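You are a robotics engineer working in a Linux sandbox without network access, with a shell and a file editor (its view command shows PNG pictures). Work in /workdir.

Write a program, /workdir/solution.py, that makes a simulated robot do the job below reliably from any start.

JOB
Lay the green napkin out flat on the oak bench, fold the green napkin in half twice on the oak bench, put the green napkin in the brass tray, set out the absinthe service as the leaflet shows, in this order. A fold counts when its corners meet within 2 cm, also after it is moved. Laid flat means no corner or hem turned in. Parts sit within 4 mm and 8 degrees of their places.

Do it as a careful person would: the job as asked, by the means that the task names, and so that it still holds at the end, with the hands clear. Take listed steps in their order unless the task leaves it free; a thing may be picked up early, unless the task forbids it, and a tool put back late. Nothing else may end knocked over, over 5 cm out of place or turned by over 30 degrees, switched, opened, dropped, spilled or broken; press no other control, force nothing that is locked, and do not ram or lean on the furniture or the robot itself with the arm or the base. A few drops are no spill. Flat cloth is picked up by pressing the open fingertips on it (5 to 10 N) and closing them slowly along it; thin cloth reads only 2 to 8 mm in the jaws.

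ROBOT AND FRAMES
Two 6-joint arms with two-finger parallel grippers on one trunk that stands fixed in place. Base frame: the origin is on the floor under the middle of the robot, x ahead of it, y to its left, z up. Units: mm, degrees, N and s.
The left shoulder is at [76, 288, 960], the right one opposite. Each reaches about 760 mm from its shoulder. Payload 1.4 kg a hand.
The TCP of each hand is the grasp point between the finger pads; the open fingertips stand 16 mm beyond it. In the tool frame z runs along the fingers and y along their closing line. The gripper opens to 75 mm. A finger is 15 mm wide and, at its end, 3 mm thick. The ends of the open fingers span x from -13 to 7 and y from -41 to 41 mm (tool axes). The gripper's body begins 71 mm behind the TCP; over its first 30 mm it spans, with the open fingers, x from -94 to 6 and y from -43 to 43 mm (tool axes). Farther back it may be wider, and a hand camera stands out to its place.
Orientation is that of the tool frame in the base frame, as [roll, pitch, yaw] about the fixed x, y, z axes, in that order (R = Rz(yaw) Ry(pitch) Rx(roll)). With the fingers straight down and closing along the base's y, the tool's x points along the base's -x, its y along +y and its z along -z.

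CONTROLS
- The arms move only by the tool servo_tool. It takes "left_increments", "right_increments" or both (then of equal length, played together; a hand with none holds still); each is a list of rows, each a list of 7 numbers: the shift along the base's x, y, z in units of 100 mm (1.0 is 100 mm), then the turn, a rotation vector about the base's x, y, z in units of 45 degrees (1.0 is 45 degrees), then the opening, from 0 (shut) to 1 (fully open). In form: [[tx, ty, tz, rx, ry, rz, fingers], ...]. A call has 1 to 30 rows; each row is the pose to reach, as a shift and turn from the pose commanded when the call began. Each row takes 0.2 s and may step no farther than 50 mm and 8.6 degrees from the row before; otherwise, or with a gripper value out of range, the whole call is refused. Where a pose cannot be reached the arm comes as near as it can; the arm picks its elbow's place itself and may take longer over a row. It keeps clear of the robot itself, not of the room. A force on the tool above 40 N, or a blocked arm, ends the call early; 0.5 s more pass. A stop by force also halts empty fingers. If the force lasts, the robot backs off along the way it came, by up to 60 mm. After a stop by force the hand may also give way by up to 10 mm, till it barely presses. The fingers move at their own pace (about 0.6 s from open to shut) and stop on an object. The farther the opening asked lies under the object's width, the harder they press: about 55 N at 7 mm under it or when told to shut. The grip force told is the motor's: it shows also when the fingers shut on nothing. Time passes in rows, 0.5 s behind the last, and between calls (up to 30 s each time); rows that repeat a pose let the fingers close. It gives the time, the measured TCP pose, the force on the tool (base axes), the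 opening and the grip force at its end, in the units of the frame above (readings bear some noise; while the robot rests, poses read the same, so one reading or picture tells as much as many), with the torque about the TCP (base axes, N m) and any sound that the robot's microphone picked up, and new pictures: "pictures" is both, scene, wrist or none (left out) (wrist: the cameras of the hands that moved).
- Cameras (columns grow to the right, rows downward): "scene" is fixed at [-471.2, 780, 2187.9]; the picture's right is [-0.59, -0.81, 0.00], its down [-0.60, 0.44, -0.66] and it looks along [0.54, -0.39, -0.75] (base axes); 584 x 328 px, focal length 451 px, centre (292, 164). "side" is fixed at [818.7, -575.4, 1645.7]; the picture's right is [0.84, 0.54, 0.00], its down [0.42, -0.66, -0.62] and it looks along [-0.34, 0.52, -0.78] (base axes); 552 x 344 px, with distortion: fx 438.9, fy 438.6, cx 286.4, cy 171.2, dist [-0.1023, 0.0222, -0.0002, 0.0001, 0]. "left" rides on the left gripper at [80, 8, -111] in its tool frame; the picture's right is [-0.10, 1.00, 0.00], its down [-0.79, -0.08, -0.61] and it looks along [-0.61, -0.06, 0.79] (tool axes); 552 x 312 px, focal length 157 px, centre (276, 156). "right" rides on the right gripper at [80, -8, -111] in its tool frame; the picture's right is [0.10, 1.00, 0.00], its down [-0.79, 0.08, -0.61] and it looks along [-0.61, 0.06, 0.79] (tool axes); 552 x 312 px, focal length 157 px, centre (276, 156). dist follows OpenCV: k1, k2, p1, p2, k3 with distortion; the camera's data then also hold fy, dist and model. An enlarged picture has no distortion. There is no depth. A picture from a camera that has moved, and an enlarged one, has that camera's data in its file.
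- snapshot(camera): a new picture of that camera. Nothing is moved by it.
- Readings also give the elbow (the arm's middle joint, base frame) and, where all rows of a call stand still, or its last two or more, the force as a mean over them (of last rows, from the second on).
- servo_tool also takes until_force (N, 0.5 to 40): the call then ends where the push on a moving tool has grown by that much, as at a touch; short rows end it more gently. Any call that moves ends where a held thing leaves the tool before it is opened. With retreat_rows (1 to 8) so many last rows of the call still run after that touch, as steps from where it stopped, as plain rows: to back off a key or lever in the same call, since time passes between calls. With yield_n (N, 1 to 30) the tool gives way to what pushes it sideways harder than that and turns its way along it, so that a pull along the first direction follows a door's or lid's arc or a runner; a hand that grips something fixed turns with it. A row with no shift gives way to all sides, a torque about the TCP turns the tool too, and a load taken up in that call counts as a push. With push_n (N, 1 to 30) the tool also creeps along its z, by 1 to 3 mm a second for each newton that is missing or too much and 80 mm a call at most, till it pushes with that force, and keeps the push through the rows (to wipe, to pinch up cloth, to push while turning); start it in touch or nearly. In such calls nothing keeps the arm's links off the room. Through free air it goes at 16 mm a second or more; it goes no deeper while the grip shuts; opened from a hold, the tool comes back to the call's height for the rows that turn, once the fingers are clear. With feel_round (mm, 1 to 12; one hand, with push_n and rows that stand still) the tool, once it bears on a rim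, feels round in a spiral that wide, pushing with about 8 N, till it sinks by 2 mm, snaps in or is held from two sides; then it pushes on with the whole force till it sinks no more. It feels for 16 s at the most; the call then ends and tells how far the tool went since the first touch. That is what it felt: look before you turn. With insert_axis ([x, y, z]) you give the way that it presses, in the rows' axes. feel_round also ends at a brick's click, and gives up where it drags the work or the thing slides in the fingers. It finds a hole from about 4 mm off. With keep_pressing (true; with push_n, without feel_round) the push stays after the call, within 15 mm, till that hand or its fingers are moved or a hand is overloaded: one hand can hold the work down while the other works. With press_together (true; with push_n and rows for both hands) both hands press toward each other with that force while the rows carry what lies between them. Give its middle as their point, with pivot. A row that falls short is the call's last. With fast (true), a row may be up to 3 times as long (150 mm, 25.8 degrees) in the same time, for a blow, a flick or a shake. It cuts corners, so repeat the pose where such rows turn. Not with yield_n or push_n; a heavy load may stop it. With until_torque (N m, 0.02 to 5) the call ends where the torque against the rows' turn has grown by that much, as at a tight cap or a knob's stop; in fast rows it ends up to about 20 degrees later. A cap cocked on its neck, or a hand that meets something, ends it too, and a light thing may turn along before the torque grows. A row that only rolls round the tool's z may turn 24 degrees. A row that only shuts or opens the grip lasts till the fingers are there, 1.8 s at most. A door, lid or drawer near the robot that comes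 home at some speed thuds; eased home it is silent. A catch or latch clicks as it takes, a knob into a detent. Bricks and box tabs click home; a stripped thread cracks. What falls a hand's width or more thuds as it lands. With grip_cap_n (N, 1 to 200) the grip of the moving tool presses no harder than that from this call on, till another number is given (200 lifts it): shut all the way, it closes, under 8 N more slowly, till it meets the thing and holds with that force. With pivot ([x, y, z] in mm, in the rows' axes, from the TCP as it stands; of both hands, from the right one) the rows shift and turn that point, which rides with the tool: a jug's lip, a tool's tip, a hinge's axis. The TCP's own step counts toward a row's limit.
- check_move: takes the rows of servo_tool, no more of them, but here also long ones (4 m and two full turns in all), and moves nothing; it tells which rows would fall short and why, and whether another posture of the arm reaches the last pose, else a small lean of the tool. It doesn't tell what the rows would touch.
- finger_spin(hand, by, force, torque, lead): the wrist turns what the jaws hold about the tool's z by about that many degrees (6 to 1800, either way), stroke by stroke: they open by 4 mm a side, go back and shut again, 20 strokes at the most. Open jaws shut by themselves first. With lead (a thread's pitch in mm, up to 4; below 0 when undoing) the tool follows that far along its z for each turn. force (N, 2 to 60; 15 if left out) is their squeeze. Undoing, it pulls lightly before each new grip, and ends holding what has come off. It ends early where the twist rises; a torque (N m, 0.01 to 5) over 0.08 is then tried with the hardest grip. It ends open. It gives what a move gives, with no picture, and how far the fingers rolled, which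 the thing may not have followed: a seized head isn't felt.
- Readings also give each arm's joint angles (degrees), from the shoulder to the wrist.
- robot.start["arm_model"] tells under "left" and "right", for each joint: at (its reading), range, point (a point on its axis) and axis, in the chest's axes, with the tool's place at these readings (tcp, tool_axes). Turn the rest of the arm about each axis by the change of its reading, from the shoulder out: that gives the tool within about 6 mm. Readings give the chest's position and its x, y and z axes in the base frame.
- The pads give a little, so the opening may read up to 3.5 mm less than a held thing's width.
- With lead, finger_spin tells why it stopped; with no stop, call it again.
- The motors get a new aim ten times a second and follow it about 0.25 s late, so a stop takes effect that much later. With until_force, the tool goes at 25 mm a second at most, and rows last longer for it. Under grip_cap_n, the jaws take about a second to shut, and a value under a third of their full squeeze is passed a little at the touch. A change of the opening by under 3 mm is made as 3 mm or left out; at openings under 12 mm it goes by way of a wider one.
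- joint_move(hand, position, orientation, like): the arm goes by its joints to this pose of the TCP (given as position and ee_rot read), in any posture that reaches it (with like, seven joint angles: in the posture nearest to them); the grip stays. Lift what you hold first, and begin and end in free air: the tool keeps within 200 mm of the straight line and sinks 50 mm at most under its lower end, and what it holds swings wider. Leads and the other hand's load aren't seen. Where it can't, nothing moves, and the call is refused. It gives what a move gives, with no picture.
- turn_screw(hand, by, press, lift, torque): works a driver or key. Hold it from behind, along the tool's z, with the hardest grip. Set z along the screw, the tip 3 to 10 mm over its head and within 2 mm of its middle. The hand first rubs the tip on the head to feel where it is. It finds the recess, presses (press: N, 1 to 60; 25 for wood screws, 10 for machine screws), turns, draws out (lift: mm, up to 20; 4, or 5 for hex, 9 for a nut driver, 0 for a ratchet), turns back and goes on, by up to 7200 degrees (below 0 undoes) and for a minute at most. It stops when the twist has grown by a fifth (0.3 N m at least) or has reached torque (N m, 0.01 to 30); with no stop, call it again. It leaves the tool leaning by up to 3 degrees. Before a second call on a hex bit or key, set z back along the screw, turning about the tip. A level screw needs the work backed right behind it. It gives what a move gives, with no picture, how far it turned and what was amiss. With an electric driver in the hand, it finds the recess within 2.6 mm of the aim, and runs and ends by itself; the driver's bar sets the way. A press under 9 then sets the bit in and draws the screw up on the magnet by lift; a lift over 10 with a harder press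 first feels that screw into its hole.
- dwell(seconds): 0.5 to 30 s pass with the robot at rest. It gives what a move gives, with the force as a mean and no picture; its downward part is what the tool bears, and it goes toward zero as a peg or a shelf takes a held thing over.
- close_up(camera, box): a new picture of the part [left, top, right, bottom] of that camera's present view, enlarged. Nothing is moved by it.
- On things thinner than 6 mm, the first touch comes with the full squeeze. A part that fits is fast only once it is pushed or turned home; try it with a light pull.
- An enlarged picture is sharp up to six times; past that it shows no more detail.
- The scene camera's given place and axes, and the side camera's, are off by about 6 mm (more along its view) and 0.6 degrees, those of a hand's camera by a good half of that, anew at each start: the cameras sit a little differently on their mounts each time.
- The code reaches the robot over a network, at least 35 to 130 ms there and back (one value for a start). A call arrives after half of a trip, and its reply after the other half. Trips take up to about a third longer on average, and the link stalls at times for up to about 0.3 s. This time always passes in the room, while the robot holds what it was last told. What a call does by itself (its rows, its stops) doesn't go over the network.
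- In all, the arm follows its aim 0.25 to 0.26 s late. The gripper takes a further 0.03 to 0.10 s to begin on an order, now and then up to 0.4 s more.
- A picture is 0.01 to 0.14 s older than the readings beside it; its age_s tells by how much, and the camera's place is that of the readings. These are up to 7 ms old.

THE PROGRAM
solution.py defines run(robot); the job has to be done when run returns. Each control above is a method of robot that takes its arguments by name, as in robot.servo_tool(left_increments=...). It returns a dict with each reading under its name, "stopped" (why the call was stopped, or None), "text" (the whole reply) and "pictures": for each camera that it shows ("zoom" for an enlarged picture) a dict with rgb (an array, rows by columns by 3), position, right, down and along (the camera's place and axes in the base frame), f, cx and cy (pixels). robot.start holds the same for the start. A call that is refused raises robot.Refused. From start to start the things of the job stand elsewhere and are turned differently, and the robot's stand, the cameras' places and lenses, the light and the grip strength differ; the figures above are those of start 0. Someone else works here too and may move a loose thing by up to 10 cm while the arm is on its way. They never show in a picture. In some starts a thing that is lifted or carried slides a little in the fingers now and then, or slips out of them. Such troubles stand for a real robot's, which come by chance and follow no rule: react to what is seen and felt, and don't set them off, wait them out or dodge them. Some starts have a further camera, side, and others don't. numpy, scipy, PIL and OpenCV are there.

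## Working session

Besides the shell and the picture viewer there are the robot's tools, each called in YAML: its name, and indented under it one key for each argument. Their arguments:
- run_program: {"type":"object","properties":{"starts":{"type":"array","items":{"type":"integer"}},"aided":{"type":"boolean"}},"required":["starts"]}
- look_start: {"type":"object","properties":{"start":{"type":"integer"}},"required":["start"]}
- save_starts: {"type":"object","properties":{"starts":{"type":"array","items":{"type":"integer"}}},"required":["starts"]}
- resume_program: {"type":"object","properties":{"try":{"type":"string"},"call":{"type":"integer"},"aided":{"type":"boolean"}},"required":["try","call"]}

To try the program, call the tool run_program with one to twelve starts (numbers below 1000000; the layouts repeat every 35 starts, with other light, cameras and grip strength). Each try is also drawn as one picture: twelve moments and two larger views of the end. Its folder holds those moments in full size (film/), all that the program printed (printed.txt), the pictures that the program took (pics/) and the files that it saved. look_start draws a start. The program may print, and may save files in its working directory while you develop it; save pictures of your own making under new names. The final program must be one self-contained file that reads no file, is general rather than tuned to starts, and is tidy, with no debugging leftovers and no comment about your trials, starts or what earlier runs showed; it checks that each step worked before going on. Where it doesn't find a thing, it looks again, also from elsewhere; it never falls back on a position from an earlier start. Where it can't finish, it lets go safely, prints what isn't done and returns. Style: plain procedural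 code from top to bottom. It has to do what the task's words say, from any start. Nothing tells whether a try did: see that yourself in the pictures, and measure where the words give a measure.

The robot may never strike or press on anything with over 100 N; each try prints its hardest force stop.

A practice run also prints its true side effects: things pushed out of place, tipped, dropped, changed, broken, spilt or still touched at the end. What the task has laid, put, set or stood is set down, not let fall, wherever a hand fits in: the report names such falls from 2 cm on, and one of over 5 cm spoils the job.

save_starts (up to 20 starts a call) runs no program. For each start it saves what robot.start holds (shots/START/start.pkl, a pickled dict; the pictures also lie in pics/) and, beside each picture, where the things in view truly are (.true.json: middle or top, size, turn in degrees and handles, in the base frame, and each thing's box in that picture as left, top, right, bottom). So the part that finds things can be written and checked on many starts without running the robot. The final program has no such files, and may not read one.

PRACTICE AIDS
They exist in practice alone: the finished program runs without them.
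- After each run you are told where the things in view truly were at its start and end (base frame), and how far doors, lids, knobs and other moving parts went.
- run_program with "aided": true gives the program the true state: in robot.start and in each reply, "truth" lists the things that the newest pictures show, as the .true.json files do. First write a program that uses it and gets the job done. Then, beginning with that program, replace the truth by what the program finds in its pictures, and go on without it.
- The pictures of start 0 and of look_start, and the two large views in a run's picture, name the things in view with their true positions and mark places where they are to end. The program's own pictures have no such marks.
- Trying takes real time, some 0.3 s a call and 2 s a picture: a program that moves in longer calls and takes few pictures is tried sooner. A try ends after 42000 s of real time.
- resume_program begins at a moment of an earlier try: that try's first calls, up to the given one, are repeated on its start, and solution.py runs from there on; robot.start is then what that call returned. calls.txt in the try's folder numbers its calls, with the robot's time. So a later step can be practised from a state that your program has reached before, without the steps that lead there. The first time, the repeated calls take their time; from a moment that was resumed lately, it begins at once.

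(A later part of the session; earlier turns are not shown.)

```bash
cd /workdir/dev; grep -n -i -A28 "stopper" ../runs/102_start412/dev.txt | tail -75 | cut -c1-190; cat m_all.py
```

```text
307-   seen [-3.2 -3.8  0. ] 0.27
308-shut #1213 t=2647.2 right p=[ 327.8 -204.4  768.3] miss=[1.1 0.1 0.2] r=0.3 F=[-1.8, 1.0, 6.9] open=32.9 gf=33.3
309-open #1214 t=2649.2 right p=[ 328.1 -204.1  768.8] miss=[1.4 0.3 0.8] r=0.3 F=[0.2, 0.1, 0.5] open=41.9 gf=0.1
310-examine plank [ 0.3  7.1 -0.4] t0/0 0.53
311:examine stopper [ 0.   7.7 -6.7] t10/65 0.45
312:== plan stopper 7 right lean 10 body->98 cam->-82 q=[ 33.  32. 121.  32.  99. -64.] right lean 0 body->-180 cam->-74 q=[ 13.  44.  56.  80.  90. -94.] 929
313-   seen [0.8 0.  0. ] 0.24
314-shut #1230 t=2681.9 right p=[ 335.2 -197.8  765.6] miss=[-1.7 -0.1  0.5] r=0.1 F=[-0.5, 0.5, 1.3] open=26.7 gf=32.0
315-   held [2.7 0.8 1.6] 0.26 [ 1.1  5.8 -9.1] t3/58
316-   base [ 1.2 -0.7  0. ] 0.51 [ 1.4  6.4 -0.9] t0/0
317-   hover [1.  0.1 0. ] 0.2
318:   TRUE stopper hover [ 2 -1 17]t55
319-   press 1.2 [-0.5  1.5  1.1]
320-   down [-0.5  1.5  1.1] [1.1, 0.9, 5.4]
321:   TRUE stopper down [-1  3 -1]t57
322-open #1248 t=2711.2 right p=[ 516.9 -241.9  883.4] miss=[ 0.1 -0.3  0.4] r=0.0 F=[1.1, 0.3, 0.2] open=35.6 gf=0.0
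323:seated? stopper [1.  5.4 0.6] 23.7 0.33
324:   TRUE stopper end [-1  3  0]t60
325-examine plank [ 0.8  7.3 -0.4] t0/0 0.53
326:examine stopper [ 2.3 11.1 -4. ] t21/60 0.47
327:== plan stopper 9 right lean 21 body->-101 cam->79 q=[-5. 40. 77. 60. 70. 97.] right lean 0 body->-180 cam->76 q=[  2.  41.  59.  79.  90. 106.] 931
328-   seen [-2.2  0.4  0. ] 0.33
329-shut #1268 t=2751.0 right p=[ 515.7 -237.9  884.5] miss=[ 0.9 -1.1 -1.1] r=0.3 F=[1.0, 0.7, -0.7] open=29.0 gf=34.6
330-   held [-0.7  0.   1.9] 0.27 [ 0.2 10.6 -6. ] t1/83
331-   base [ 0.4 -0.5  0. ] 0.49 [ 0.1  7.8 -0.9] t0/0
332-   hover [0.4 0.3 0. ] 0.0
333:   TRUE stopper hover [ 1 -2 19]t82
334-   press 2.9 [ 1.3 -0.7  3. ]
335-   down [ 1.3 -0.7  3. ] [0.2, -0.4, 4.8]
336:   TRUE stopper down [ 1 -4  5]t81
337-open #1286 t=2778.9 right p=[ 517.  -241.7  883.8] miss=[-0.2 -1.5 -0.2] r=0.6 F=[-1.0, 0.0, -0.4] open=38.0 gf=0.1
338:seated? stopper [ 0.  -0.6  2. ] 16.7 0.37
339:   TRUE stopper end [ 0 -5  3]t82
340-examine plank [ 0.5  7.1 -0.4] t0/0 0.53
341:examine stopper [ 3.2 10.3 -8. ] t7/82 0.46
342:seated? stopper [ 2.6 -0.8  1. ] 6.5 0.31
343:   TRUE stopper end [ 0 -5  3]t82
344:== plan stopper 7 right lean 0 body->-180 cam->-60 q=[  12.   42.   69.   68.   90. -108.] right lean 0 body->-180 cam->-58 q=[  12.   41.   61.   78.   90. -109.] 929
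345-   seen [-1.4  0.6  0. ] 0.26
346-shut #1313 t=2831.2 right p=[ 520.6 -244.7  880.2] miss=[ 1.8 -0.4 -0.2] r=0.8 F=[-1.6, -0.7, 0.9] open=29.0 gf=33.7
347-   held [ 3.   1.6 -2.5] 0.24 [-0.4 11.2 -4.9] t8/83
348-   base [1.5 0.6 0. ] 0.46 [ 0.9  7.7 -0.9] t0/0
349-   hover [-0.  -0.9  0. ] 0.2
350:   TRUE stopper hover [ 0 -4 17]t76
351-   press 3.6 [ 0.2 -0.9  2.6]
352-   down [ 0.2 -0.9  2.6] [1.2, -0.2, 4.6]
353:   TRUE stopper down [ 1 -5  2]t83
354-open #1331 t=2858.9 right p=[ 520.8 -244.2  879.2] miss=[-0.2  0.4  0.1] r=0.2 F=[1.2, 0.3, -0.5] open=38.0 gf=0.0
355:seated? stopper [ 0.9 -0.6  0.9] 27.7 0.39
356:   TRUE stopper end [ 1 -5  2]t83
357-examine plank [ 0.9  7.8 -0.4] t0/0 0.51
358:examine stopper [ 2.7 11.6 -7.3] t12/83 0.47
359:seated? stopper [ 3.  -1.   0.1] 5.5 0.31
360:   TRUE stopper end [ 1 -5  2]t83
361-examine stirrer [2.2 6.3 0. ] t4/2 0.64
362-== plan stirrer 2 right lean 2 body->-76 cam->-76 q=[  -6.   14.  117.   50.   88. -110.] right lean 0 body->-180 cam->-74 q=[  -1.   42.   56.   82.   90. -107.] 942
363-   seen [-0.6 -0.6  0. ] 0.42
364-shut #1360 t=2910.6 right p=[ 374.2 -371.4  861.1] miss=[-0.2 -0.3 -0.2] r=0.4 F=[-0.1, 0.0, 1.8] open=11.7 gf=34.7
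365-   held [-1.8  0.1  0.6] 0.51 [1.6 6.6 0.1] t0/0
366-   base [-0.2 -1.2  0. ] 0.64 @[ 518 -345  759] t0
367-   hover [ 2.  -1.5  0. ] 0.6
368-   hover [ 1.1 -1.1  0. ] 0.4
369-   hover [-0.9  1.8  0. ] 0.2
370-   hover [2.1 1.1 0. ] 0.5
371-   hover [-2.4 -0.7  0. ] 0.1
372-   hover [2.3 0.1 0. ] 0.3
373-   hover [-1.3  0.8  0. ] 0.2
374-   TRUE stirrer hover [-2  1 32]t1
375-   down [-0.  -1.2 -0.6] [-0.9, 0.6, 2.3]
376-   TRUE stirrer down [-1 -1  0]t1
377-open #1394 t=2976.0 right p=[ 518.8 -350.7  877.3] miss=[-0.1 -0.3 -1.7] r=0.1 F=[0.2, 0.5, 1.5] open=20.7 gf=0.0
378-seated? stirrer [-0.4 -1.6  0.6] 0.0 0.42
379-   TRUE stirrer end [-1 -1  0]t1
380-== mark set_out_service call 1403 t=2992.8 real 4267
381-FINAL glas[1 1 0]t0 cara[1 0 0]t0 mini[-1  0  0]t0 bowl[0 0 0]t0 cube[ 0 -3  0]t0y-1 stop[ 1 -5  2]t83 stir[-1 -1  0]t1
def main(robot):
    wake(robot); JOB['side'] = 'side' in robot.start['pictures']; JOB['fixed'] = robot.log[0][3]; JOB['limit'] = 2400; JOB['jaws'] = True
    get_bearings(); mark('cal')
    for step in (clear_bench, stow_napkin, return_tray, set_out_service):
        try: step()
        except (Unfinished, robot.Refused) as e: say('NOT', step.__name__, e, end='; ')
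        except Exception: log(traceback.format_exc()); say(traceback.format_exc()[-200:])
        withdraw(); mark(step.__name__)
        if step is return_tray: say('HOME', spread(spy('home', JOB['home'][0], 180)), end='; ')
    spy_('end', JOB['things']['plank'][0], 200); log('FINAL', *[n[:4] + true_miss(n) for n in SEATS]); say('seated', len(JOB['seated']))
```

```bash
cd /workdir/dev; grep -n -i "stopper" ../runs/102_start412/dev.txt | head -8 | cut -c1-190; sed -n 296,312p ../runs/102_start412/dev.txt | cut -c1-190; cat src/40_see_parts.py src/45_find_parts.py; ls ../runs/102_start412/k*.jpg | wc -l; cat kk.py
```

```text
5:examine stopper [-1.2  5.   1.1] t179/180 0.62
6:== park stopper 158 [ 340. -199.  766.] 112 right lean 39 body->120 cam->-59 q=[ 67.  58.  92.  57. 121. -47.] right lean 28 body->-90 cam->-90 q=[ 15.  16. 130.  26.  63. -73.]
305:examine stopper [-1.2 10.4 -1.6] t12/65 0.49
306:== plan stopper 11 right lean 22 body->-145 cam->-145 q=[ 19.  16. 142.   0.  84. -15.] right lean 10 body->-149 cam->-149 q=[  8.  45.  53.  73.  86. -23.] 928
311:examine stopper [ 0.   7.7 -6.7] t10/65 0.45
312:== plan stopper 7 right lean 10 body->98 cam->-82 q=[ 33.  32. 121.  32.  99. -64.] right lean 0 body->-180 cam->-74 q=[ 13.  44.  56.  80.  90. -94.] 929
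318:   TRUE stopper hover [ 2 -1 17]t55
321:   TRUE stopper down [-1  3 -1]t57
   held [ 0.3 -0.  -0. ] 0.28 [-0.4  9.8  0.9] t0/2
   base [-0.3  2.1  0. ] 0.5 [-0.4  8.1 -0.6] t0/0
   hover [-0.6 -0.8  0. ] 0.2
   TRUE cube hover [ 0 -3  1]t2y-1
   down [-0.6 -0.8  2.5] [1.2, -0.6, 0.6]
   TRUE cube down [ 0 -3  1]t2y-1
open #1196 t=2616.0 right p=[ 513.9 -163.9  855.4] miss=[ 0.1  0.5 -1.1] r=0.1 F=[0.2, -0.4, 0.7] open=24.6 gf=0.1
seated? cube [-0.8 -2.8  0.4] 1.0 0.45
   TRUE cube end [-1 -3  0]t0y-1
examine stopper [-1.2 10.4 -1.6] t12/65 0.49
== plan stopper 11 right lean 22 body->-145 cam->-145 q=[ 19.  16. 142.   0.  84. -15.] right lean 10 body->-149 cam->-149 q=[  8.  45.  53.  73.  86. -23.] 928
   seen [-3.2 -3.8  0. ] 0.27
shut #1213 t=2647.2 right p=[ 327.8 -204.4  768.3] miss=[1.1 0.1 0.2] r=0.3 F=[-1.8, 1.0, 6.9] open=32.9 gf=33.3
open #1214 t=2649.2 right p=[ 328.1 -204.1  768.8] miss=[1.4 0.3 0.8] r=0.3 F=[0.2, 0.1, 0.5] open=41.9 gf=0.1
examine plank [ 0.3  7.1 -0.4] t0/0 0.53
examine stopper [ 0.   7.7 -6.7] t10/65 0.45
== plan stopper 7 right lean 10 body->98 cam->-82 q=[ 33.  32. 121.  32.  99. -64.] right lean 0 body->-180 cam->-74 q=[ 13.  44.  56.  80.  90. -94.] 929


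# ---------------------------------------------------------------- seeing the parts

# A part's pose is the middle of its foot and its axes. A round part has a profile of radii and heights, a square one a box.
# Rings are round edges, each a radius and a middle. The fingers take a part at the height `hold`.
PARTS = {
    "board": dict(hold=9, box=(270, 330, 9), rings=[(17, 0, -75, 23), (10, 0, -75, 23), (10.5, 113, -30, 36)]),
    "ring": dict(profile=[(17, 0), (17, 14)]),
    "block": dict(box=(14, 42, 7)),
    "holder": dict(hold=27, profile=[(10.5, 0), (10.5, 27)], rings=[(10.5, 0, 0, 27), (4, 0, 0, 27), (10.5, 0, 0, 0)]),
    "plank": dict(hold=16, box=(230, 80, 16), rings=[(25.3, -78, 0, 16), (27.3, -6, 0, 16), (16.3, 52, 0, 16), (7, 98, 0, 45), (5, 98, 0, 45)]),
    "socket": dict(hold=29, profile=[(7, 0), (7, 29)], rings=[(7, 0, 0, 29), (5, 0, 0, 29), (7, 0, 0, 0)]),
    "glass": dict(hold=72, profile=[(23.5, 0), (24.3, 10), (28.5, 90)], rings=[(28.5, 0, 0, 90), (26, 0, 0, 90), (23.8, 0, 0, 0.5)]),
    "carafe": dict(hold=103, profile=[(24, 0), (26, 3), (26, 58), (24, 70), (19.5, 80), (13, 92), (12.8, 112)],
                   rings=[(12.8, 0, 0, 112), (10, 0, 0, 112), (26, 0, 0, 3)]),
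    "miniature": dict(hold=74, profile=[(13.5, 0), (15, 2), (15, 52), (8.2, 64), (8.2, 80)],
                      rings=[(8.2, 0, 0, 80), (8.2, 0, 0, 64), (15, 0, 0, 52), (15.2, 0, 0, 44), (15.2, 0, 0, 18), (13.5, 0, 0, 0)]),
    "bowl": dict(hold=19, profile=[(19, 0), (24.5, 10.9), (29, 11), (29, 24)], rings=[(29, 0, 0, 24), (26.5, 0, 0, 24), (29, 0, 0, 11)]),
    "cube": dict(hold=13, box=(16, 16, 16), rings=[]),
    "stopper": dict(hold=22, profile=[(7.5, 0), (9, 3), (9, 13.6), (14, 13.7), (14, 27), (10, 31)],
                    rings=[(10, 0, 0, 31), (14, 0, 0, 27), (14, 0, 0, 13.7), (7.5, 0, 0, 0)]),
    "stirrer": dict(hold=110, profile=[(2, 0), (2.7, 2), (2.7, 101), (5, 101.1), (6.5, 103), (6.5, 116), (4, 119)],
                    rings=[(4, 0, 0, 119), (6.5, 0, 0, 116), (6.5, 0, 0, 103), (2.3, 0, 0, 0.5)]),
    "tip": dict(profile=[(2, 0), (2.7, 2), (2.7, 12)], rings=[(2.3, 0, 0, 0.5)]),
}
HOLLOWS = {"glass": dict(profile=[(21, 0), (29, 150)]), "bowl": dict(profile=[(15, 0), (44, 60)])}
FIXTURES = {"ring": ("board", (0, -75, 9)), "block": ("board", (64, -85, 9)), "holder": ("board", (113, -30, 9)), "socket": ("plank", (98, 0, 16))}

# The spot of colour by which a part is found: its height, its radius, its tones and their spread.
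SPOTS = {
    "glass": (50, 22, (-0.1, 0.15, -0.09), (0.9, 0.09, 0.11)),
    "carafe": (45, 20, (-0.25, 0.18, 0.16), (0.8, 0.1, 0.09)),
    "miniature": (54, 11, (-0.5, 0.36, -0.5), (1.2, 0.24, 0.35)),
    "bowl": (17, 24, (0, 0.21, 0.26), (1.2, 0.09, 0.11)),
    "cube": (15, 7, (0.5, 0.23, 0.28), (0.6, 0.11, 0.13)),
    "stopper": (23, 12, (-0.1, -0.05, -0.7), (1.4, 0.2, 0.35)),
    "stirrer": (111, 6, (-1.1, -1.1, 0.05), (1.4, 0.6, 0.4)),
}


def extent(name):
    """A part's greatest radius and its height."""
    part = PARTS[name]
    return np.max(part["profile"], axis=0) if "profile" in part else np.array([length(part["box"][:2]) / 2, part["box"][2]])


def tilt_of(pose):
    return np.degrees(np.arccos(np.clip(pose[1][2, 2], -1, 1)))


def depth_in(part, points):
    """How deep these points, in the part's axes, lie in it; outside, how far they are from it, below 0."""
    if "box" in part:
        beyond = abs(points - part["box"][2] / 2 * Z) - np.array(part["box"]) / 2
    else:
        radii, heights = np.transpose(part["profile"])
        beyond = np.stack([length(points[..., :2]) - np.interp(points[..., 2], heights, radii), abs(points[..., 2] - heights[-1] / 2) - heights[-1] / 2], -1)
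    return -length(np.maximum(beyond, 0)) - np.minimum(beyond.max(-1), 0)


def skin(name, pose):
    """Points all over a part."""
    part = PARTS[name]
    if "box" in part:
        points = np.stack(np.meshgrid(*[np.linspace(-side / 2, side / 2, 2 + side // 15) for side in part["box"]]), -1) + part["box"][2] / 2 * Z
    else:
        radii, heights = np.transpose(part["profile"])
        levels = np.r_[heights, np.arange(0, heights[-1], 12)][:, None, None]
        points = np.interp(levels, heights, radii) * along(np.arange(0, 360, 20)) + levels * Z
    return pose[0] + points.reshape(-1, 3) @ pose[1].T


def contour(part, eye):
    """Points on the edges that a part shows to an eye, and the edges' directions, all in the part's axes."""
    edges = []
    for radius, *middle in part["rings"]:
        angles = np.linspace(0, 360, int(16 + radius), endpoint=False)
        edges.append(np.hstack([radius * along(angles) + middle, along(angles + 90)]))
    if "profile" in part:
        radii, heights = np.transpose(part["profile"])
        levels = np.arange(3.2, heights[-1], 4)[:, None]
        radius = np.interp(levels, heights, radii)
        slope = (np.interp(levels + 0.01, heights, radii) - radius) / 0.01
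        cosines = (radius + slope * (eye[2] - levels))[:, 0] / max(length(eye[:2]), 1)
        for side in (-1, 1):
            out = along(heading(eye) + side * np.degrees(np.arccos(np.clip(cosines, -1, 1))))
            edges.append(np.hstack([radius * out + levels * Z, unit(slope * out + Z)])[abs(cosines) < 1])
    for k, side in enumerate(part.get("box", [])):
        shares = np.stack(np.meshgrid(np.linspace(-0.4, 0.4, 5 + side // 12), (-0.5, 0.5), (-0.5, 0.5)), -1).reshape(-1, 3)
        edges.append(np.hstack([(np.roll(shares, k, 1) + Z / 2) * part["box"], 0 * shares + STILL[k]]))
    points, ways = np.hsplit(np.concatenate(edges), 2)
    shown = depth_in(part, points + unit(eye - points) * np.array([1.5, 4, 8, 13, 20, 30, 45])[:, None, None]).max(0) < 0.3
    return points[shown], ways[shown]


def edge_field(view, sigma):
    """How strongly each pixel of a view lies within some pixels of an edge, as a vector at twice the edge's angle."""
    fields = view.setdefault("fields", {})
    if not fields:
        light = blur(np.log(view["rgb"] + 20.0), 1.0)
        across, down = (cv2.Scharr(light, -1, *order, scale=1 / 32) for order in ((1, 0), (0, 1)))
        field = np.stack([(down ** 2 - across ** 2).sum(2), -2 * (across * down).sum(2)], -1)
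        strength = np.sqrt(length(field))[..., None] + 1e-6
        fields[0] = field / strength / (strength + 0.06)
    step = int(np.clip(round(2 * np.log2(2 * sigma)), 0, 11))
    if step not in fields:
        sigma = 2 ** (step / 2) / 2
        fields[step] = blur(fields[0], sigma) * np.float32(np.hypot(1, sigma / 1.6))
    return fields[step]


def changed(name, pose, changes):
    """The part's poses after these shifts and turns about its hold."""
    hold, axes = PARTS[name]["hold"] * Z, turn(changes[..., 3:]) @ pose[1]
    return pose[0] + pose[1] @ hold + changes[..., :3] - axes @ hold, axes


def edge_scorer(name, pose, views, margin):
    """A function that tells for poses near this one how well the views show the part's edges there, within so many mm."""
    probes = []
    for view in views:
        points, ways = contour(PARTS[name], (view["place"] - pose[0]) @ pose[1])
        places = pose[0] + points @ pose[1].T
        shown = seen(view, places)
        if shown.any():
            across, down = unit(project(view, places + 0.1 * ways @ pose[1].T) - project(view, places))[shown].T
            field = edge_field(view, margin * view["f"] / ((places[shown].mean(0) - view["place"]) @ view["axes"][:, 2]))
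            probes.append((view, field, points[shown], np.c_[across ** 2 - down ** 2, 2 * across * down]))

    def scores(feet, axes):
        found = [(sample(field, project(view, feet[:, None] + points @ axes.transpose(0, 2, 1))) * wanted).sum(2) for view, field, points, wanted in probes]
        return np.tanh(np.hstack(found + [np.zeros((len(feet), 6))])).mean(1)

    return scores


def fit_part(name, pose, views, shifts, spins, reach=4.0, finest=0.4, stay=0.0):
    """The pose at which the views show the part best, and its score, after shifts along some axes and turns about others.

    With `stay`, each change has to gain so much of the score, and a large one a few times that.
    """
    shifts, spins = np.reshape(shifts, (-1, 3)), np.reshape(spins, (-1, 3)) * np.degrees(1 / max(extent(name)[0], 0.7 * PARTS[name]["hold"]))
    freedoms = np.block([[shifts, 0 * shifts], [0 * spins, spins]])
    steps = np.stack(np.meshgrid(*[[0, -1, 1]] * len(freedoms), indexing="ij"), -1).reshape(-1, len(freedoms))
    steps, total = steps[abs(steps).sum(1) <= 3], 0
    leaps = np.kron(np.eye(len(freedoms)), np.linspace(-2.5 * reach, 2.5 * reach, 20)[:, None])
    for size in reach * 0.5 ** np.arange(np.log2(reach / finest * 4)):
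        scorer, changes = edge_scorer(name, pose, views, max(size / 2, finest)), np.r_[size * steps, leaps]
        for _ in range(5):
            feet, axes = changed(name, pose, changes @ freedoms)
            scores = scorer(feet, axes)
            best = np.argmax(scores - stay * np.log1p((total + changes) ** 2 / 4).sum(1))
            pose, total = (feet[best], axes[best]), total + changes[best]
            if best == 0:
                break
    return pose, scores[best]


def refit(name, pose, views, reach=4.0, finest=0.4, tilting=True):
    """Fits a loose part by all the shifts and turns that change its looks."""
    ray = unit(sum(unit(view["place"] - pose[0] - PARTS[name]["hold"] * pose[1][:, 2]) for view in views))
    across = unit(np.cross(ray, X))
    return fit_part(name, pose, views, [1.5 * ray, across, np.cross(ray, across)], pose[1].T[np.array([tilting, tilting, "box" in PARTS[name]])], reach, finest)


def tint_scores(name, points, views):
    """How much more like the part's spot of colour the views look at these points than round them."""
    _, radius, tint, spread = SPOTS[name]
    total, count = np.zeros(points.shape[:-1]), np.zeros(points.shape[:-1])
    for view in views:
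        shown = seen(view, points) & (length(points - view["place"]) < 560)
        if shown.any():
            tone = tones(blur(view["rgb"], 0.7)) - JOB["bench"][view["hand"]]
            like = np.exp(-(((tone - tint) / spread) ** 2).sum(2))
            sigma = max(0.6, 0.5 * radius * view["f"] / np.median((points[shown] - view["place"]) @ view["axes"][:, 2]))
            near, wide = (ndimage.uniform_filter(like, 1 + 2 * round(reach * sigma)) for reach in (1.5, 6))
            total[shown] += sample(np.sqrt(np.maximum(near - wide, 0)), project(view, points[shown]))
            count += shown
    return total / np.maximum(count + 0.5, len(views) / 4)


def first_guesses(name, spot, views):
    """The few best of all the ways in which a part may stand or lie with its spot of colour about there."""
    height, radius = SPOTS[name][:2]
    stands = [turn(yaw * Z) for yaw in ((0, 30, 60) if name == "cube" else (0,))]
    if spot[2] < BOARD_TOP + extent(name)[0] + 30:
        stands += [turn(180 * X)] * (name in ("bowl", "stopper"))
        stands += [turn(yaw * Z) @ turn((25 if name in ("bowl", "cube") else 88) * Y) for yaw in range(0, 360, 15)]
    guesses = []
    for axes in stands:
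        pose = spot - height * axes[:, 2], axes
        drops = np.array([BENCH, BOARD_TOP, PLANK_TOP - 8, PLANK_TOP]) - skin(name, pose)[:, 2].min()
        drops = drops[abs(drops) < 35] if drops[-1] > -25 else np.arange(-15, 16, 5)
        if len(drops):
            shifts = np.stack(np.meshgrid(*[np.arange(-max(12, radius), max(12, radius) + 1, 4)] * 2, drops, 0, 0, 0), -1).reshape(-1, 6)
            scores = edge_scorer(name, pose, views, 2.5)(*changed(name, pose, shifts))
            guesses.append((scores.max() + (abs(axes[2, 2]) > 0.99), changed(name, pose, shifts[scores.argmax()])))
    return [pose for _, pose in sorted(guesses, key=lambda guess: -guess[0])[:5]]


def search(name, views, low, high, count=3, guesses=()):
    """Likely poses of a part whose spot of colour lies between these corners, each with its score, the best first."""
    grid = np.stack(np.meshgrid(*map(np.arange, low, high, np.clip(SPOTS[name][1], 6, 9) * np.array([1, 1, 1.5])), indexing="ij"), -1)
    tints = tint_scores(name, grid, views)
    peaks = (tints == ndimage.maximum_filter(tints, (7, 7, 11))) & (tints > 0.55 * tints.max())
    found = []
    for tint, *spot in sorted(np.c_[tints[peaks], grid[peaks]].tolist(), reverse=True)[:count]:
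        near = sorted((view for view in views if seen(view, np.array([spot]))[0]), key=lambda view: length(spot - view["place"]))[:6]
        finest = 0.3 + 0.5 * length(spot - near[0]["place"]) / near[0]["f"]
        fits = [refit(name, pose, near, 3, finest, finest < 0.8 or 10 < tilt_of(pose) < 170) for pose in [*guesses, *first_guesses(name, spot, near)]]
        found += sorted(((pose, score + 0.3 * tint - 0.04 * ramp(tilt_of(pose), 0, 30) - 0.2 * ramp(skin(name, pose)[:, 2].min(), BENCH - 6, BENCH - 20))
                         for pose, score in fits), key=lambda fit: -fit[1])[:1]
    return sorted(found, key=lambda fit: -fit[1])


def fit_slab(name, middle, yaws, views):
    """The best pose of the board or the plank about this middle of its top, with one of these headings."""
    return max((refit(name, (middle - extent(name)[1] * Z, turn(yaw * Z)), views, 4, 1.2, False) for yaw in yaws), key=lambda fit: fit[1])


def find_board(views):
    middle, yaw, _ = pin_rectangle(views, lambda t: ramp(t[..., 1] + 0.25 * t[..., 0], 0.05, 0.15), PARTS["board"]["box"][:2], BOARD_TOP,
                                   (100, -620), (720, 50), range(-120, -59, 4))
    return fit_slab("board", middle, [yaw], views)


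def find_plank(views):
    middle, yaw, _ = pin_rectangle(views, lambda t: ramp(t[..., 2] - t[..., 1], 0.03, 0.11) * (t[..., 0] > -1.6), PARTS["plank"]["box"][:2], PLANK_TOP,
                                   (JOB["front"], -620), (760, 50), range(0, 180, 4))
    return fit_slab("plank", middle, [yaw, yaw + 180], views)
# ---------------------------------------------------------------- keeping track of the parts

HIGH = 915.0

# For each part, in the leaflet's order: what it goes on, where its foot is then, and how deep it sinks in.
SEATS = {
    "glass": ("plank", (-78, 0, 8), 8),
    "carafe": ("plank", (-6, 0, 8), 8),
    "miniature": ("plank", (52, 0, 8), 8),
    "bowl": ("glass", (0, 0, 79.3), 11),
    "cube": ("bowl", (0, 0, 3), 0),
    "stopper": ("carafe", (0, 0, 98.7), 13),
    "stirrer": ("socket", (0, 0, 2), 27),
}


def within(pose, place):
    """The pose of a thing that stands at this place of another."""
    return pose[0] + pose[1] @ place, pose[1]


def hold_of(name, pose):
    return within(pose, PARTS[name]["hold"] * Z)[0]


def seat_of(name):
    base, place, _ = SEATS[name]
    return within(JOB["things"][base], place)[0], JOB["things"]["plank"][1]


def box_round(points, margin):
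    return np.stack(np.meshgrid(*np.transpose([np.min(points, 0) - margin, np.max(points, 0) + margin])), -1).reshape(-1, 3)


def note(name, pose):
    """Keeps in mind where a thing is, with all that is on it, and sets the posts that the arms keep clear of."""
    things = JOB["things"]
    things[name] = pose
    for fixture, (owner, place) in FIXTURES.items():
        if owner == name:
            note(fixture, within(pose, place))
    for part in JOB["seated"]:
        if SEATS[part][0] == name:
            note(part, seat_of(part))
    JOB["posts"] = list(JOB["others"])
    for name in things.keys() & {*SEATS, "plank", "socket"}:
        (radius, height), (foot, axes) = extent(name), things[name]
        ends = foot + np.array([-75 * X, 75 * X] if name == "plank" else [0 * Z, height * Z]) @ axes.T
        JOB["posts"] += [(x, y, min(radius, 40) + 11, skin(name, things[name])[:, 2].max())
                         for x, y, _ in np.linspace(*ends, 1 + round(length((ends[1] - ends[0])[:2]) / 45))]


def behind(view, poses):
    """The view with these parts counted as standing in front."""
    covers = list(view["other"])
    for name, (foot, axes) in poses.items():
        radii, heights = np.transpose(PARTS[name].get("profile", [(11, 0), (11, 16)]))
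        covers += [(*(foot + height * axes[:, 2]), 0.9 * np.interp(height, heights, radii)) for height in np.arange(radii[0], heights[-1], 6)]
    return {**{key: value for key, value in view.items() if key != "clear"}, "other": covers}


def refit_plank(views, reach):
    pose, parts = JOB["things"]["plank"], {name: JOB["things"][name] for name in JOB["seated"]}
    if parts:
        return fit_part("plank", pose, [behind(view, parts) for view in views], [X, Y], [Z], reach)
    return refit("plank", pose, views, reach, 0.4, False)


def look_round():
    """Pictures of the whole board from six places over it."""
    middle, views = JOB["things"]["board"][0], []
    for ahead, left, yaw in ((-70, 150, 20), (50, 170, 60), (10, -30, 95), (50, -110, 0), (-80, -110, -20), (-10, 90, -60)):
        place = at_height(middle + (ahead, left, 0), 965)
        travel({"right": (place, reaching("right", place, yaw))}, FULL_OPENING)
        views.append(look("right"))
    return views


def take_stock(views=()):
    """Looks round and notes where the board and all the loose parts are. Returns the likely poses of each."""
    views = [*views, *look_round()]
    note("board", refit("board", JOB["things"]["board"], views, 3, 1.2, False)[0])
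    middle = JOB["things"]["board"][0]
    found = {name: search(name, views, np.array([JOB["front"], middle[1] - 190, BENCH + 5]), middle + (280, 340, 140))
             for name in SEATS if name not in JOB["seated"]}
    (foot, axes), score = find_plank(views)
    found["plank"] = [((at_height(foot, JOB["things"]["plank"][0][2]) if JOB["seated"] else foot, axes), score)]
    for name, options in found.items():
        if options:
            note(name, options[0][0])
    log('stock', *[f"{n[:4]} {off(n, o[0][0])} {[round(float(s), 2) for _, s in o]}" for n, o in found.items() if o])  #dev
    return {name: [pose for pose, _ in options] for name, options in found.items()}


def room_for(points, apart=()):
    """How far these points are from the bench, the trunk and all things but the named ones."""
    room = min(points[:, 2].min() - BENCH, (points[:, [0, 2]] - TRUNK).max(1).min())
    for name in JOB["things"].keys() - set(apart):
        local = (points - JOB["things"][name][0]) @ JOB["things"][name][1]
        room = min(room, np.maximum(-depth_in(PARTS[name], local), depth_in(HOLLOWS[name], local) if name in HOLLOWS else -np.inf).min())
    return room


def close_views(points, names):
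    """Enlarged pictures of these points from two sides, from which no other things than the named ones stand before them."""
    target, views, bearings = (points.min(0) + points.max(0)) / 2, [], np.arange(0, 360, 30)
    for _ in range(2):
        options = []
        for bearing in bearings:
            pose, cost = viewpoint("right", target, bearing, 30, np.clip(1070 - target[2], 240, 310), aheads=[16])
            sight = target + np.outer(np.arange(0, 200, 10), along(bearing) / 2 + 0.87 * Z)
            cost += max(0, 12 - room_for(sight, [*names, "board", "plank"])) + 3 * max(0, 25 - (sight[:, [0, 2]] - TRUNK).max(1).min())
            options.append((cost + 4 * max(0, HIGH - pose[0][2]) + 3 * max(0, 55 - (pose[0][[0, 2]] - TRUNK).max()), bearing, pose))
        _, bearing, pose = min(options, key=lambda option: option[0])
        travel({"right": pose}, FULL_OPENING)
        views.append(look("right", points))
        bearings = bearings[abs(wrap(bearings - bearing)) > 70]
    return views


def stirrer_in_tube(pose, views):
    """The stirrer's rod is hard to see: where it stands in a tube, its foot is taken to be at the foot of that."""
    head = hold_of("stirrer", pose)
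    for tube in ("holder", "socket"):
        if length(head - hold_of("stirrer", JOB["things"][tube])) < 20:
            way = unit(head - refit(tube, JOB["things"][tube], views, 3, 0.4, False)[0][0])
            return head - PARTS["stirrer"]["hold"] * way, turn(np.degrees(np.cross(Z, way)))
    return pose


def examine(name, pose):
    """Looks closely at where a part is thought to be, and notes its pose. Tells whether it is there."""
    views = close_views(box_round(skin(name, pose), 12), [name])
    if name == "plank":
        found = [refit_plank(views, 4)]
    else:
        spot = within(pose, SPOTS[name][0] * Z)[0]
        found = search(name, views, spot - 30, spot + 30, 1, [pose])
    log('examine', name, *[f"{off(name, p)} {s:.2f}" for p, s in found])  #dev
    if not found or found[0][1] < (0.36 if name == "plank" else 0.39):
        sketch(views, {name: p for p, s in found})  #dev
        return False
    note(name, stirrer_in_tube(found[0][0], views) if name == "stirrer" else found[0][0])
    sketch(views, {name: JOB['things'][name]})  #dev
    return True


def locate(name):
    """Makes sure where a part is; if it is not where it was last seen, looks for it all round."""
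    if name in JOB["things"] and examine(name, JOB["things"][name]):
        return
    if not any(examine(name, pose) for pose in take_stock()[name]):
        raise Unfinished(f"the {name} is not to be seen")
90
import sys
from common import *
cols=int(sys.argv[1]); w=int(sys.argv[2]); fs=[]
for a in sys.argv[3:]:
    run,_,sl=a.partition('@'); d=glob.glob(f'/workdir/runs/{run}*')[0]
    for s in sl.split(','):
        if s[0] in 'sv': fs+=[f'{d}/{s[0]}{int(s[1:]):04d}.png']
        elif ':' in s: fs+=eval("sorted(glob.glob(d+'/k*.jpg'))["+s+"]")
        else: fs+=[f'{d}/k{int(s):03d}.jpg']
ims=[cv2.imread(f)[...,::-1] for f in fs]
h=int(w*.57)
def fit(i):
    k=min(w/i.shape[1],h/i.shape[0]); j=cv2.resize(i,None,fx=k,fy=k,interpolation=cv2.INTER_AREA)[:h,:w]; o=np.zeros((h,w,3),np.uint8); o[:j.shape[0],:j.shape[1]]=j; return o
os.system('rm -f /workdir/view/z.png')
save('z',tile([fit(i) for i in ims],cols))
```

```bash
cd /workdir/dev; sed -n 1,16p ../runs/102_start412/dev.txt | cut -c1-170; grep -l "== park stopper" ../runs/*/dev.txt | while read f; do echo $f; grep -E "examine stopper|park stopper|stopper end" $f | cut -c1-100 | head -8; done; python3 kk.py 4 480 102_start412@49:61
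```

```text
stock glas [2.7 3.9 0.2] t0/0 [0.59, 0.23] cara [ 1.1  6.5 -1. ] t0/0 [0.53, 0.37, 0.24] mini [ 0.6  3.4 -1.6] t0/0 [0.7, 0.27] bowl [-0.3  6.2 -2. ] t0/0 [0.8, 0.26, 0.2
== mark cal call 49 t=95.0 real 190
examine glass [0.7 3.5 2. ] t1/0 0.64
examine carafe [ 0.5  5.8 -0.1] t1/0 0.67
examine stopper [-1.2  5.   1.1] t179/180 0.62
== park stopper 158 [ 340. -199.  766.] 112 right lean 39 body->120 cam->-59 q=[ 67.  58.  92.  57. 121. -47.] right lean 28 body->-90 cam->-90 q=[ 15.  16. 130.  26.  63
   seen [-0.2  2.   0. ] 0.6
shut #76 t=161.4 right p=[282.5 -60.6 757.3] miss=[0.4 1.9 4.7] r=0.4 F=[-0.4, -3.9, 3.4] open=26.7 gf=31.1
   held [-1.3  0.2 -0.4] 0.56 [ 0.3  7.8 -1.3] t112/113
open #87 t=180.9 right p=[ 341.7 -189.3  765.1] miss=[1.  0.3 0.1] r=0.3 F=[0.9, 0.1, 1.4] open=35.6 gf=0.1
== mark clear_bench call 92 t=193.4 real 319
   tray [413. 434. 757.] 76.5 0.53
slid #100 t=212.6 left p=[411.6 601.8 763.6] miss=[ -1.1 -18.9  -1.4] r=3.9 F=[-1.7, -3.6, 1.4] open=0.0 gf=43.9
   tray [412. 481. 757.] 75.5 0.56
== mark parked call 106 t=223.0 real 346
   unseen 38 [530. 227. 736.]
../runs/093_start342/dev.txt
examine stopper [-1.8  5.2  2.8] t178/180 0.62
== park stopper 240 [ 330. -202.  757.] 90 right lean 49 body->123 cam->-56 q=[ 69.  64.  86.  64. 1
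examine stopper [-1.4  7.2  1.1] t178/180 0.63
== park stopper 256 [ 330. -202.  757.] 90 right lean 49 body->123 cam->-56 q=[ 70.  65.  85.  64. 1
examine stopper [-1.6  6.9  1.4] t179/180 0.64
== park stopper 213 [ 333. -331.  757.] 90 right lean 40 body->-75 cam->103 q=[ 20.  40. 135.   2.  
examine stopper [-3.1  5.1  2.1] t179/180 0.60
== park stopper 232 [ 330. -202.  757.] 90 right lean 50 body->125 cam->-53 q=[ 70.  64.  88.  62. 1
../runs/095_start342/dev.txt
examine stopper [-1.7  5.3  2.8] t178/180 0.60
== park stopper 148 [ 329. -200.  766.] 112 right lean 39 body->124 cam->-55 q=[ 68.  55.  95.  53. 
../runs/097_start342/dev.txt
examine stopper [-1.6  5.2  2.4] t178/180 0.61
== park stopper 149 [ 329. -200.  766.] 112 right lean 39 body->121 cam->-57 q=[ 67.  56.  93.  55. 
examine stopper [-0.7  4.3  0.1] t64/65 0.59
examine stopper [-0.6  4.4 -0.1] t64/65 0.59
examine stopper [ 1.2  6.5 -2.7] t68/68 0.57
== park stopper 15 [ 370. -206.  743.] 0 right lean 28 body->75 cam->-105 q=[ 35.  49.  98.  55. 107
examine stopper [ 0.9  6.1 -0.4] t1/0 0.67
examine stopper [ 0.7  6.7 -0.4] t1/0 0.69
../runs/099_start342/dev.txt
examine stopper [-1.9  5.2  3.1] t178/180 0.62
== park stopper 149 [ 329. -200.  767.] 112 right lean 29 body->122 cam->-56 q=[ 65.  49. 102.  46. 
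examine stopper [-0.9  4.8  0.2] t65/65 0.59
== park stopper 11 [ 370. -206.  743.] 0 right lean 35 body->86 cam->-94 q=[ 40.  50. 100.  55. 115.
examine stopper [ 0.4  7.1 -0.5] t1/0 0.64
   TRUE stopper end [0 0 1]t1
../runs/101_start377/dev.txt
examine stopper [-0.8  5.4  0.7] t179/180 0.63
== park stopper 161 [ 339. -200.  766.] 112 right lean 39 body->123 cam->-57 q=[ 67.  57.  94.  54. 
../runs/102_start412/dev.txt
examine stopper [-1.2  5.   1.1] t179/180 0.62
== park stopper 158 [ 340. -199.  766.] 112 right lean 39 body->120 cam->-59 q=[ 67.  58.  92.  57. 
examine stopper [-1.2 10.4 -1.6] t12/65 0.49
examine stopper [ 0.   7.7 -6.7] t10/65 0.45
   TRUE stopper end [-1  3  0]t60
examine stopper [ 2.3 11.1 -4. ] t21/60 0.47
   TRUE stopper end [ 0 -5  3]t82
examine stopper [ 3.2 10.3 -8. ] t7/82 0.46
../runs/102_start419/dev.txt
examine stopper [-0.2  6.8  1.5] t1/0 0.71
== park stopper 3 [ 399. -324.  742.] 0 right lean 10 body->-105 cam->-105 q=[ 38.  28. 123.  22.  8
examine stopper [ 4.2  5.4 -1.2] t1/0 0.73
   TRUE stopper end [1 0 0]t0
```

View /workdir/view/z.png

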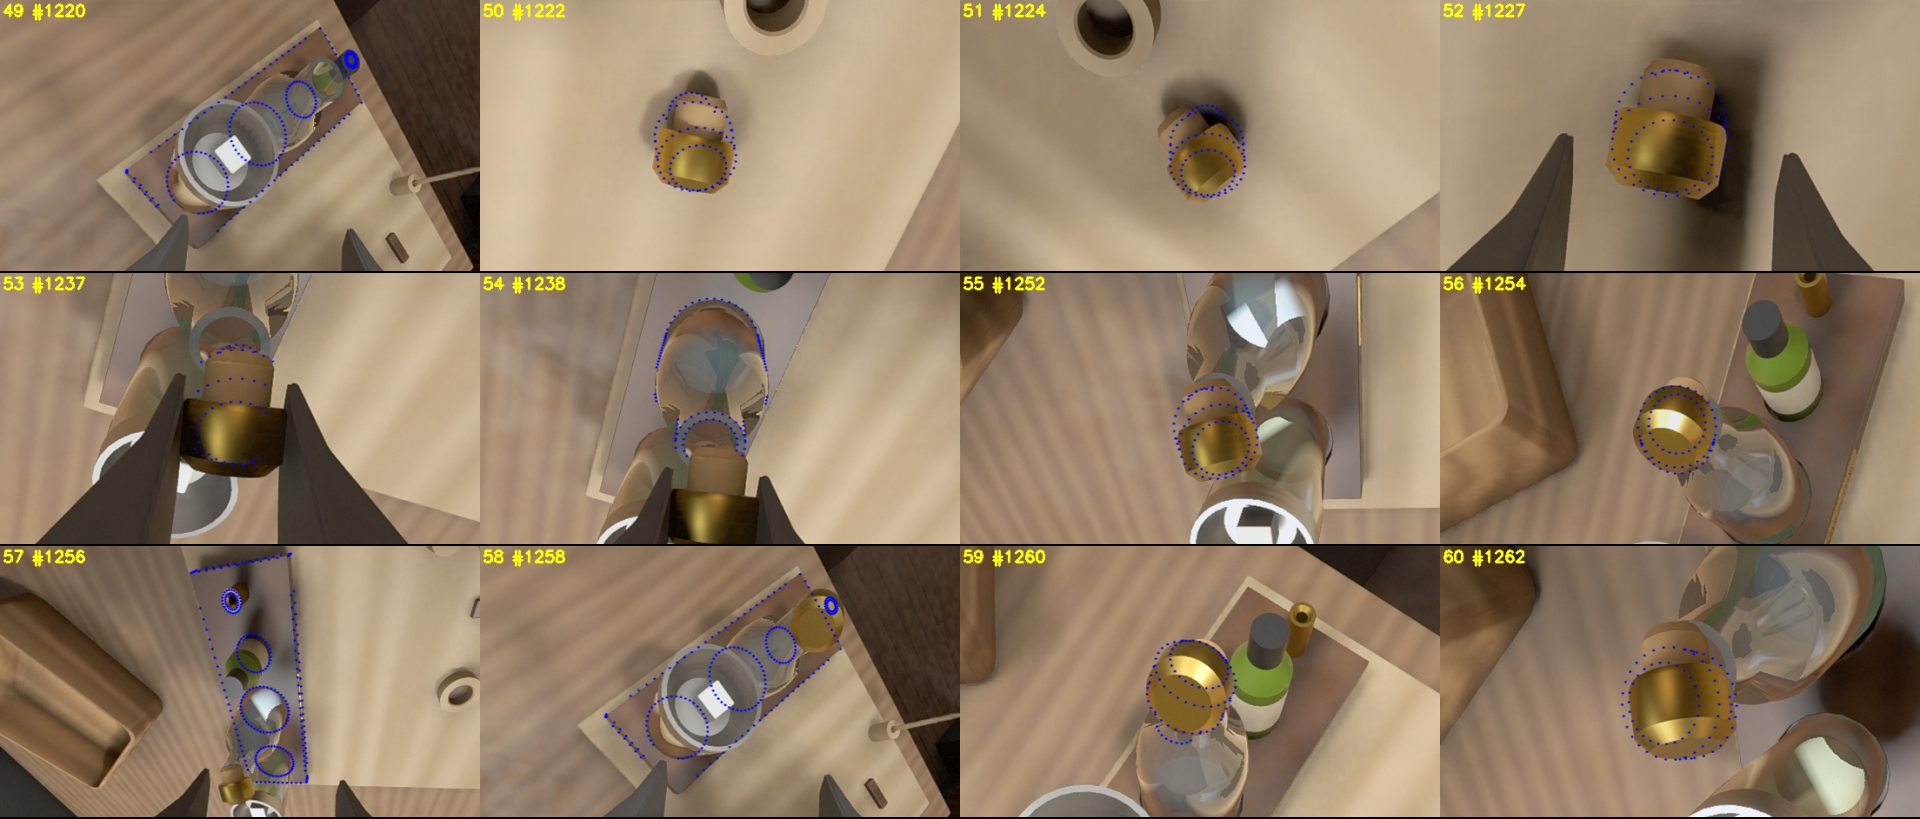

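```bash
cd /workdir/dev; cat common.py | head -50; ls ../runs/102_start412/pics | tail -5;  ls ../runs/102_start412/pics | wc -l; grep -h -A1 "seated? stopper" ../runs/{099,10}*/dev.txt | grep -v '^--' | paste - - | cut -c1-110
```

```text
import pickle,json,glob,os,numpy as np,cv2
def start(n): return pickle.load(open(f'/workdir/shots/{n}/start.pkl','rb'))
def truth(n):
    d={}
    for f in glob.glob(f'/workdir/shots/{n}/pics/*.true.json'):
        for t in json.load(open(f))['things']: d[t['name']]=t
    return d
def save(name,rgb,scale=1):
    if scale!=1: rgb=cv2.resize(rgb,None,fx=scale,fy=scale,interpolation=cv2.INTER_CUBIC)
    cv2.imwrite('/workdir/view/'+name+'.png',rgb[...,::-1] if rgb.ndim==3 else rgb)
def tile(ims,cols):
    h=max(i.shape[0] for i in ims);w=max(i.shape[1] for i in ims)
    rows=(len(ims)+cols-1)//cols
    o=np.zeros((rows*h,cols*w,3),np.uint8)
    for k,i in enumerate(ims):
        o[k//cols*h:k//cols*h+i.shape[0],k%cols*w:k%cols*w+i.shape[1]]=i
    return o
def load_run(run):
    """log entries with pictures attached: list of (kind, reading, {cam: dict with rgb}, cmd)"""
    d=glob.glob(f'/workdir/runs/{run}*')[0]
    log=pickle.load(open(d+'/log.pkl','rb'))
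    js=[(f,json.load(open(f))) for f in sorted(glob.glob(d+'/pics/*.json'))]
    used=set()
    for k,r,cs,cmd in log:
        for name,c in cs.items():
            for f,j in js:
                if f not in used and f.endswith(f'_{name}.json') and np.allclose(j['position'],c['position'],atol=.051) and abs(j['cx']-c['cx'])<.06:
                    used.add(f);c['rgb']=cv2.imread(f[:-5]+'.png')[...,::-1].copy();c['file']=os.path.basename(f)[:-5];break
    return log
def load(run):
    """new style log: returns dict(log, views (with rgb), arm, states, dir)"""
    d=glob.glob(f'/workdir/runs/{run}')[0]
    L=pickle.load(open(d+'/log.pkl','rb'));L['dir']=d
    js=[(f,json.load(open(f))) for f in sorted(glob.glob(d+'/pics/*.json')) if not os.path.basename(f).startswith('000')]
    used=set()
    for k,v in enumerate(L['views']):
        c=v['raw']
        if os.path.exists(f'{d}/v{k:04d}.png'): v['rgb']=cv2.imread(f'{d}/v{k:04d}.png')[...,::-1].copy(); v['file']=f'v{k:04d}'; continue
        for f,j in js:
            if f not in used and np.allclose(j['position'],c['position'],atol=.051) and abs(j['cx']-c['cx'])<.06 and abs(j['f']-c['f'])<.06:
                used.add(f);v['rgb']=cv2.imread(f[:-5]+'.png')[...,::-1].copy();v['file']=os.path.basename(f)[:-5];break
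    return L
def plot(series,w=260,h=260,equal=False,title=''):
    """series: list of (x,y) arrays -> rgb image with unit-ish grid"""
    im=np.full((h,w,3),255,np.uint8);xs=np.concatenate([s[0] for s in series]);ys=np.concatenate([s[1] for s in series])
    x0,x1,y0,y1=xs.min(),xs.max()+1e-9,ys.min(),ys.max()+1e-9
    f=lambda x,y:(int(25+(x-x0)/(x1-x0)*(w-32)),int(h-14-(y-y0)/(y1-y0)*(h-28)))
    for lo,hi,vert in((x0,x1,1),(y0,y1,0)):
        st=10**np.floor(np.log10((hi-lo)/3));st*=[m for m in(1,2,5,10) if (hi-lo)/st/m<=9][0]
        for g in np.arange(np.ceil(lo/st),hi/st+1e-6)*st:
992_zoom.png
995_zoom.json
995_zoom.png
997_zoom.json
997_zoom.png
838
seated? stopper [ 0.  -0.2  1.2] 0.8 0.58	   TRUE stopper end [1 1 0]t0
seated? stopper [0.  0.4 1.8] 2.2 0.56	   TRUE stopper end [1 0 0]t0
seated? stopper [1.  0.2 3.8] 0.7 0.58	   TRUE stopper end [1 0 3]t1
seated? stopper [-0.4 -1.  -1.2] 0.8 0.59	   TRUE stopper end [0 0 0]t0
seated? stopper [ 1.6 -1.   3.8] 0.8 0.58	   TRUE stopper end [0 0 1]t1
seated? stopper [-3.   1.  -1.1] 6.4 0.41	   TRUE stopper end [0 0 0]t0
seated? stopper [ 1.5  2.3 -0.3] 2.4 0.41	   TRUE stopper end [0 0 0]t0
seated? stopper [ 1.7 -1.6 -1. ] 1.5 0.39	   TRUE stopper end [1 0 0]t0
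seated? stopper [ 0.2 -0.4 -0.2] 1.0 0.55	   TRUE stopper end [0 0 0]t0
seated? stopper [ 0.2 -0.4  0. ] 1.0 0.42	   TRUE stopper end [0 0 0]t0
seated? stopper [ 0.2 -0.2 -0.6] 1.5 0.55	   TRUE stopper end [0 0 0]t0
seated? stopper [-1.  -0.6  0.8] 0.7 0.49	   TRUE stopper end [ 0 -1  0]t0
seated? stopper [-1.  -0.6  0.4] 1.0 0.54	   TRUE stopper end [-1  0  0]t0
seated? stopper [0.4 0.  0. ] 4.9 0.4	   TRUE stopper end [0 0 0]t0
seated? stopper [-0.8  0.   0.6] 1.7 0.46	   TRUE stopper end [0 0 0]t0
seated? stopper [ 0.8 -0.6  0.4] 0.0 0.48	   TRUE stopper end [0 1 0]t0
seated? stopper [-0.4 -0.6  0. ] 1.5 0.55	   TRUE stopper end [0 0 0]t0
seated? stopper [-0.2 -0.2 -1. ] 0.8 0.52	   TRUE stopper end [0 0 0]t0
seated? stopper [-1.2 -0.2  0.6] 2.3 0.51	   TRUE stopper end [ 0 -1  0]t0
seated? stopper [-0.6 -1.  -0.6] 1.5 0.58	   TRUE stopper end [0 0 0]t0
seated? stopper [-1.  -0.8  0.4] 1.0 0.49	   TRUE stopper end [-1  1  0]t0
seated? stopper [-0.2 -0.6  1.6] 1.6 0.56	   TRUE stopper end [0 0 0]t0
seated? stopper [ 0.   0.8 -0.8] 1.7 0.57	   TRUE stopper end [-1  0  0]t0
seated? stopper [-1. -1.  1.] 1.0 0.55	   TRUE stopper end [-1  0  0]t0
seated? stopper [ 0.2 -1.4 -0.8] 0.7 0.56	   TRUE stopper end [-1  0  0]t0
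seated? stopper [ 0.8  0.  -1.4] 1.6 0.6	   TRUE stopper end [1 0 0]t0
seated? stopper [ 0.6 -0.8  0.2] 1.0 0.47	   TRUE stopper end [0 0 0]t0
seated? stopper [1.  5.4 0.6] 23.7 0.33	   TRUE stopper end [-1  3  0]t60
seated? stopper [ 0.  -0.6  2. ] 16.7 0.37	   TRUE stopper end [ 0 -5  3]t82
seated? stopper [ 2.6 -0.8  1. ] 6.5 0.31	   TRUE stopper end [ 0 -5  3]t82
seated? stopper [ 0.9 -0.6  0.9] 27.7 0.39	   TRUE stopper end [ 1 -5  2]t83
seated? stopper [ 3.  -1.   0.1] 5.5 0.31	   TRUE stopper end [ 1 -5  2]t83
seated? stopper [ 0.3 -1.4 -1. ] 1.7 0.43	   TRUE stopper end [-1  0  0]t1
seated? stopper [ 1.6  0.  -0.8] 1.0 0.57	   TRUE stopper end [1 0 0]t0
```

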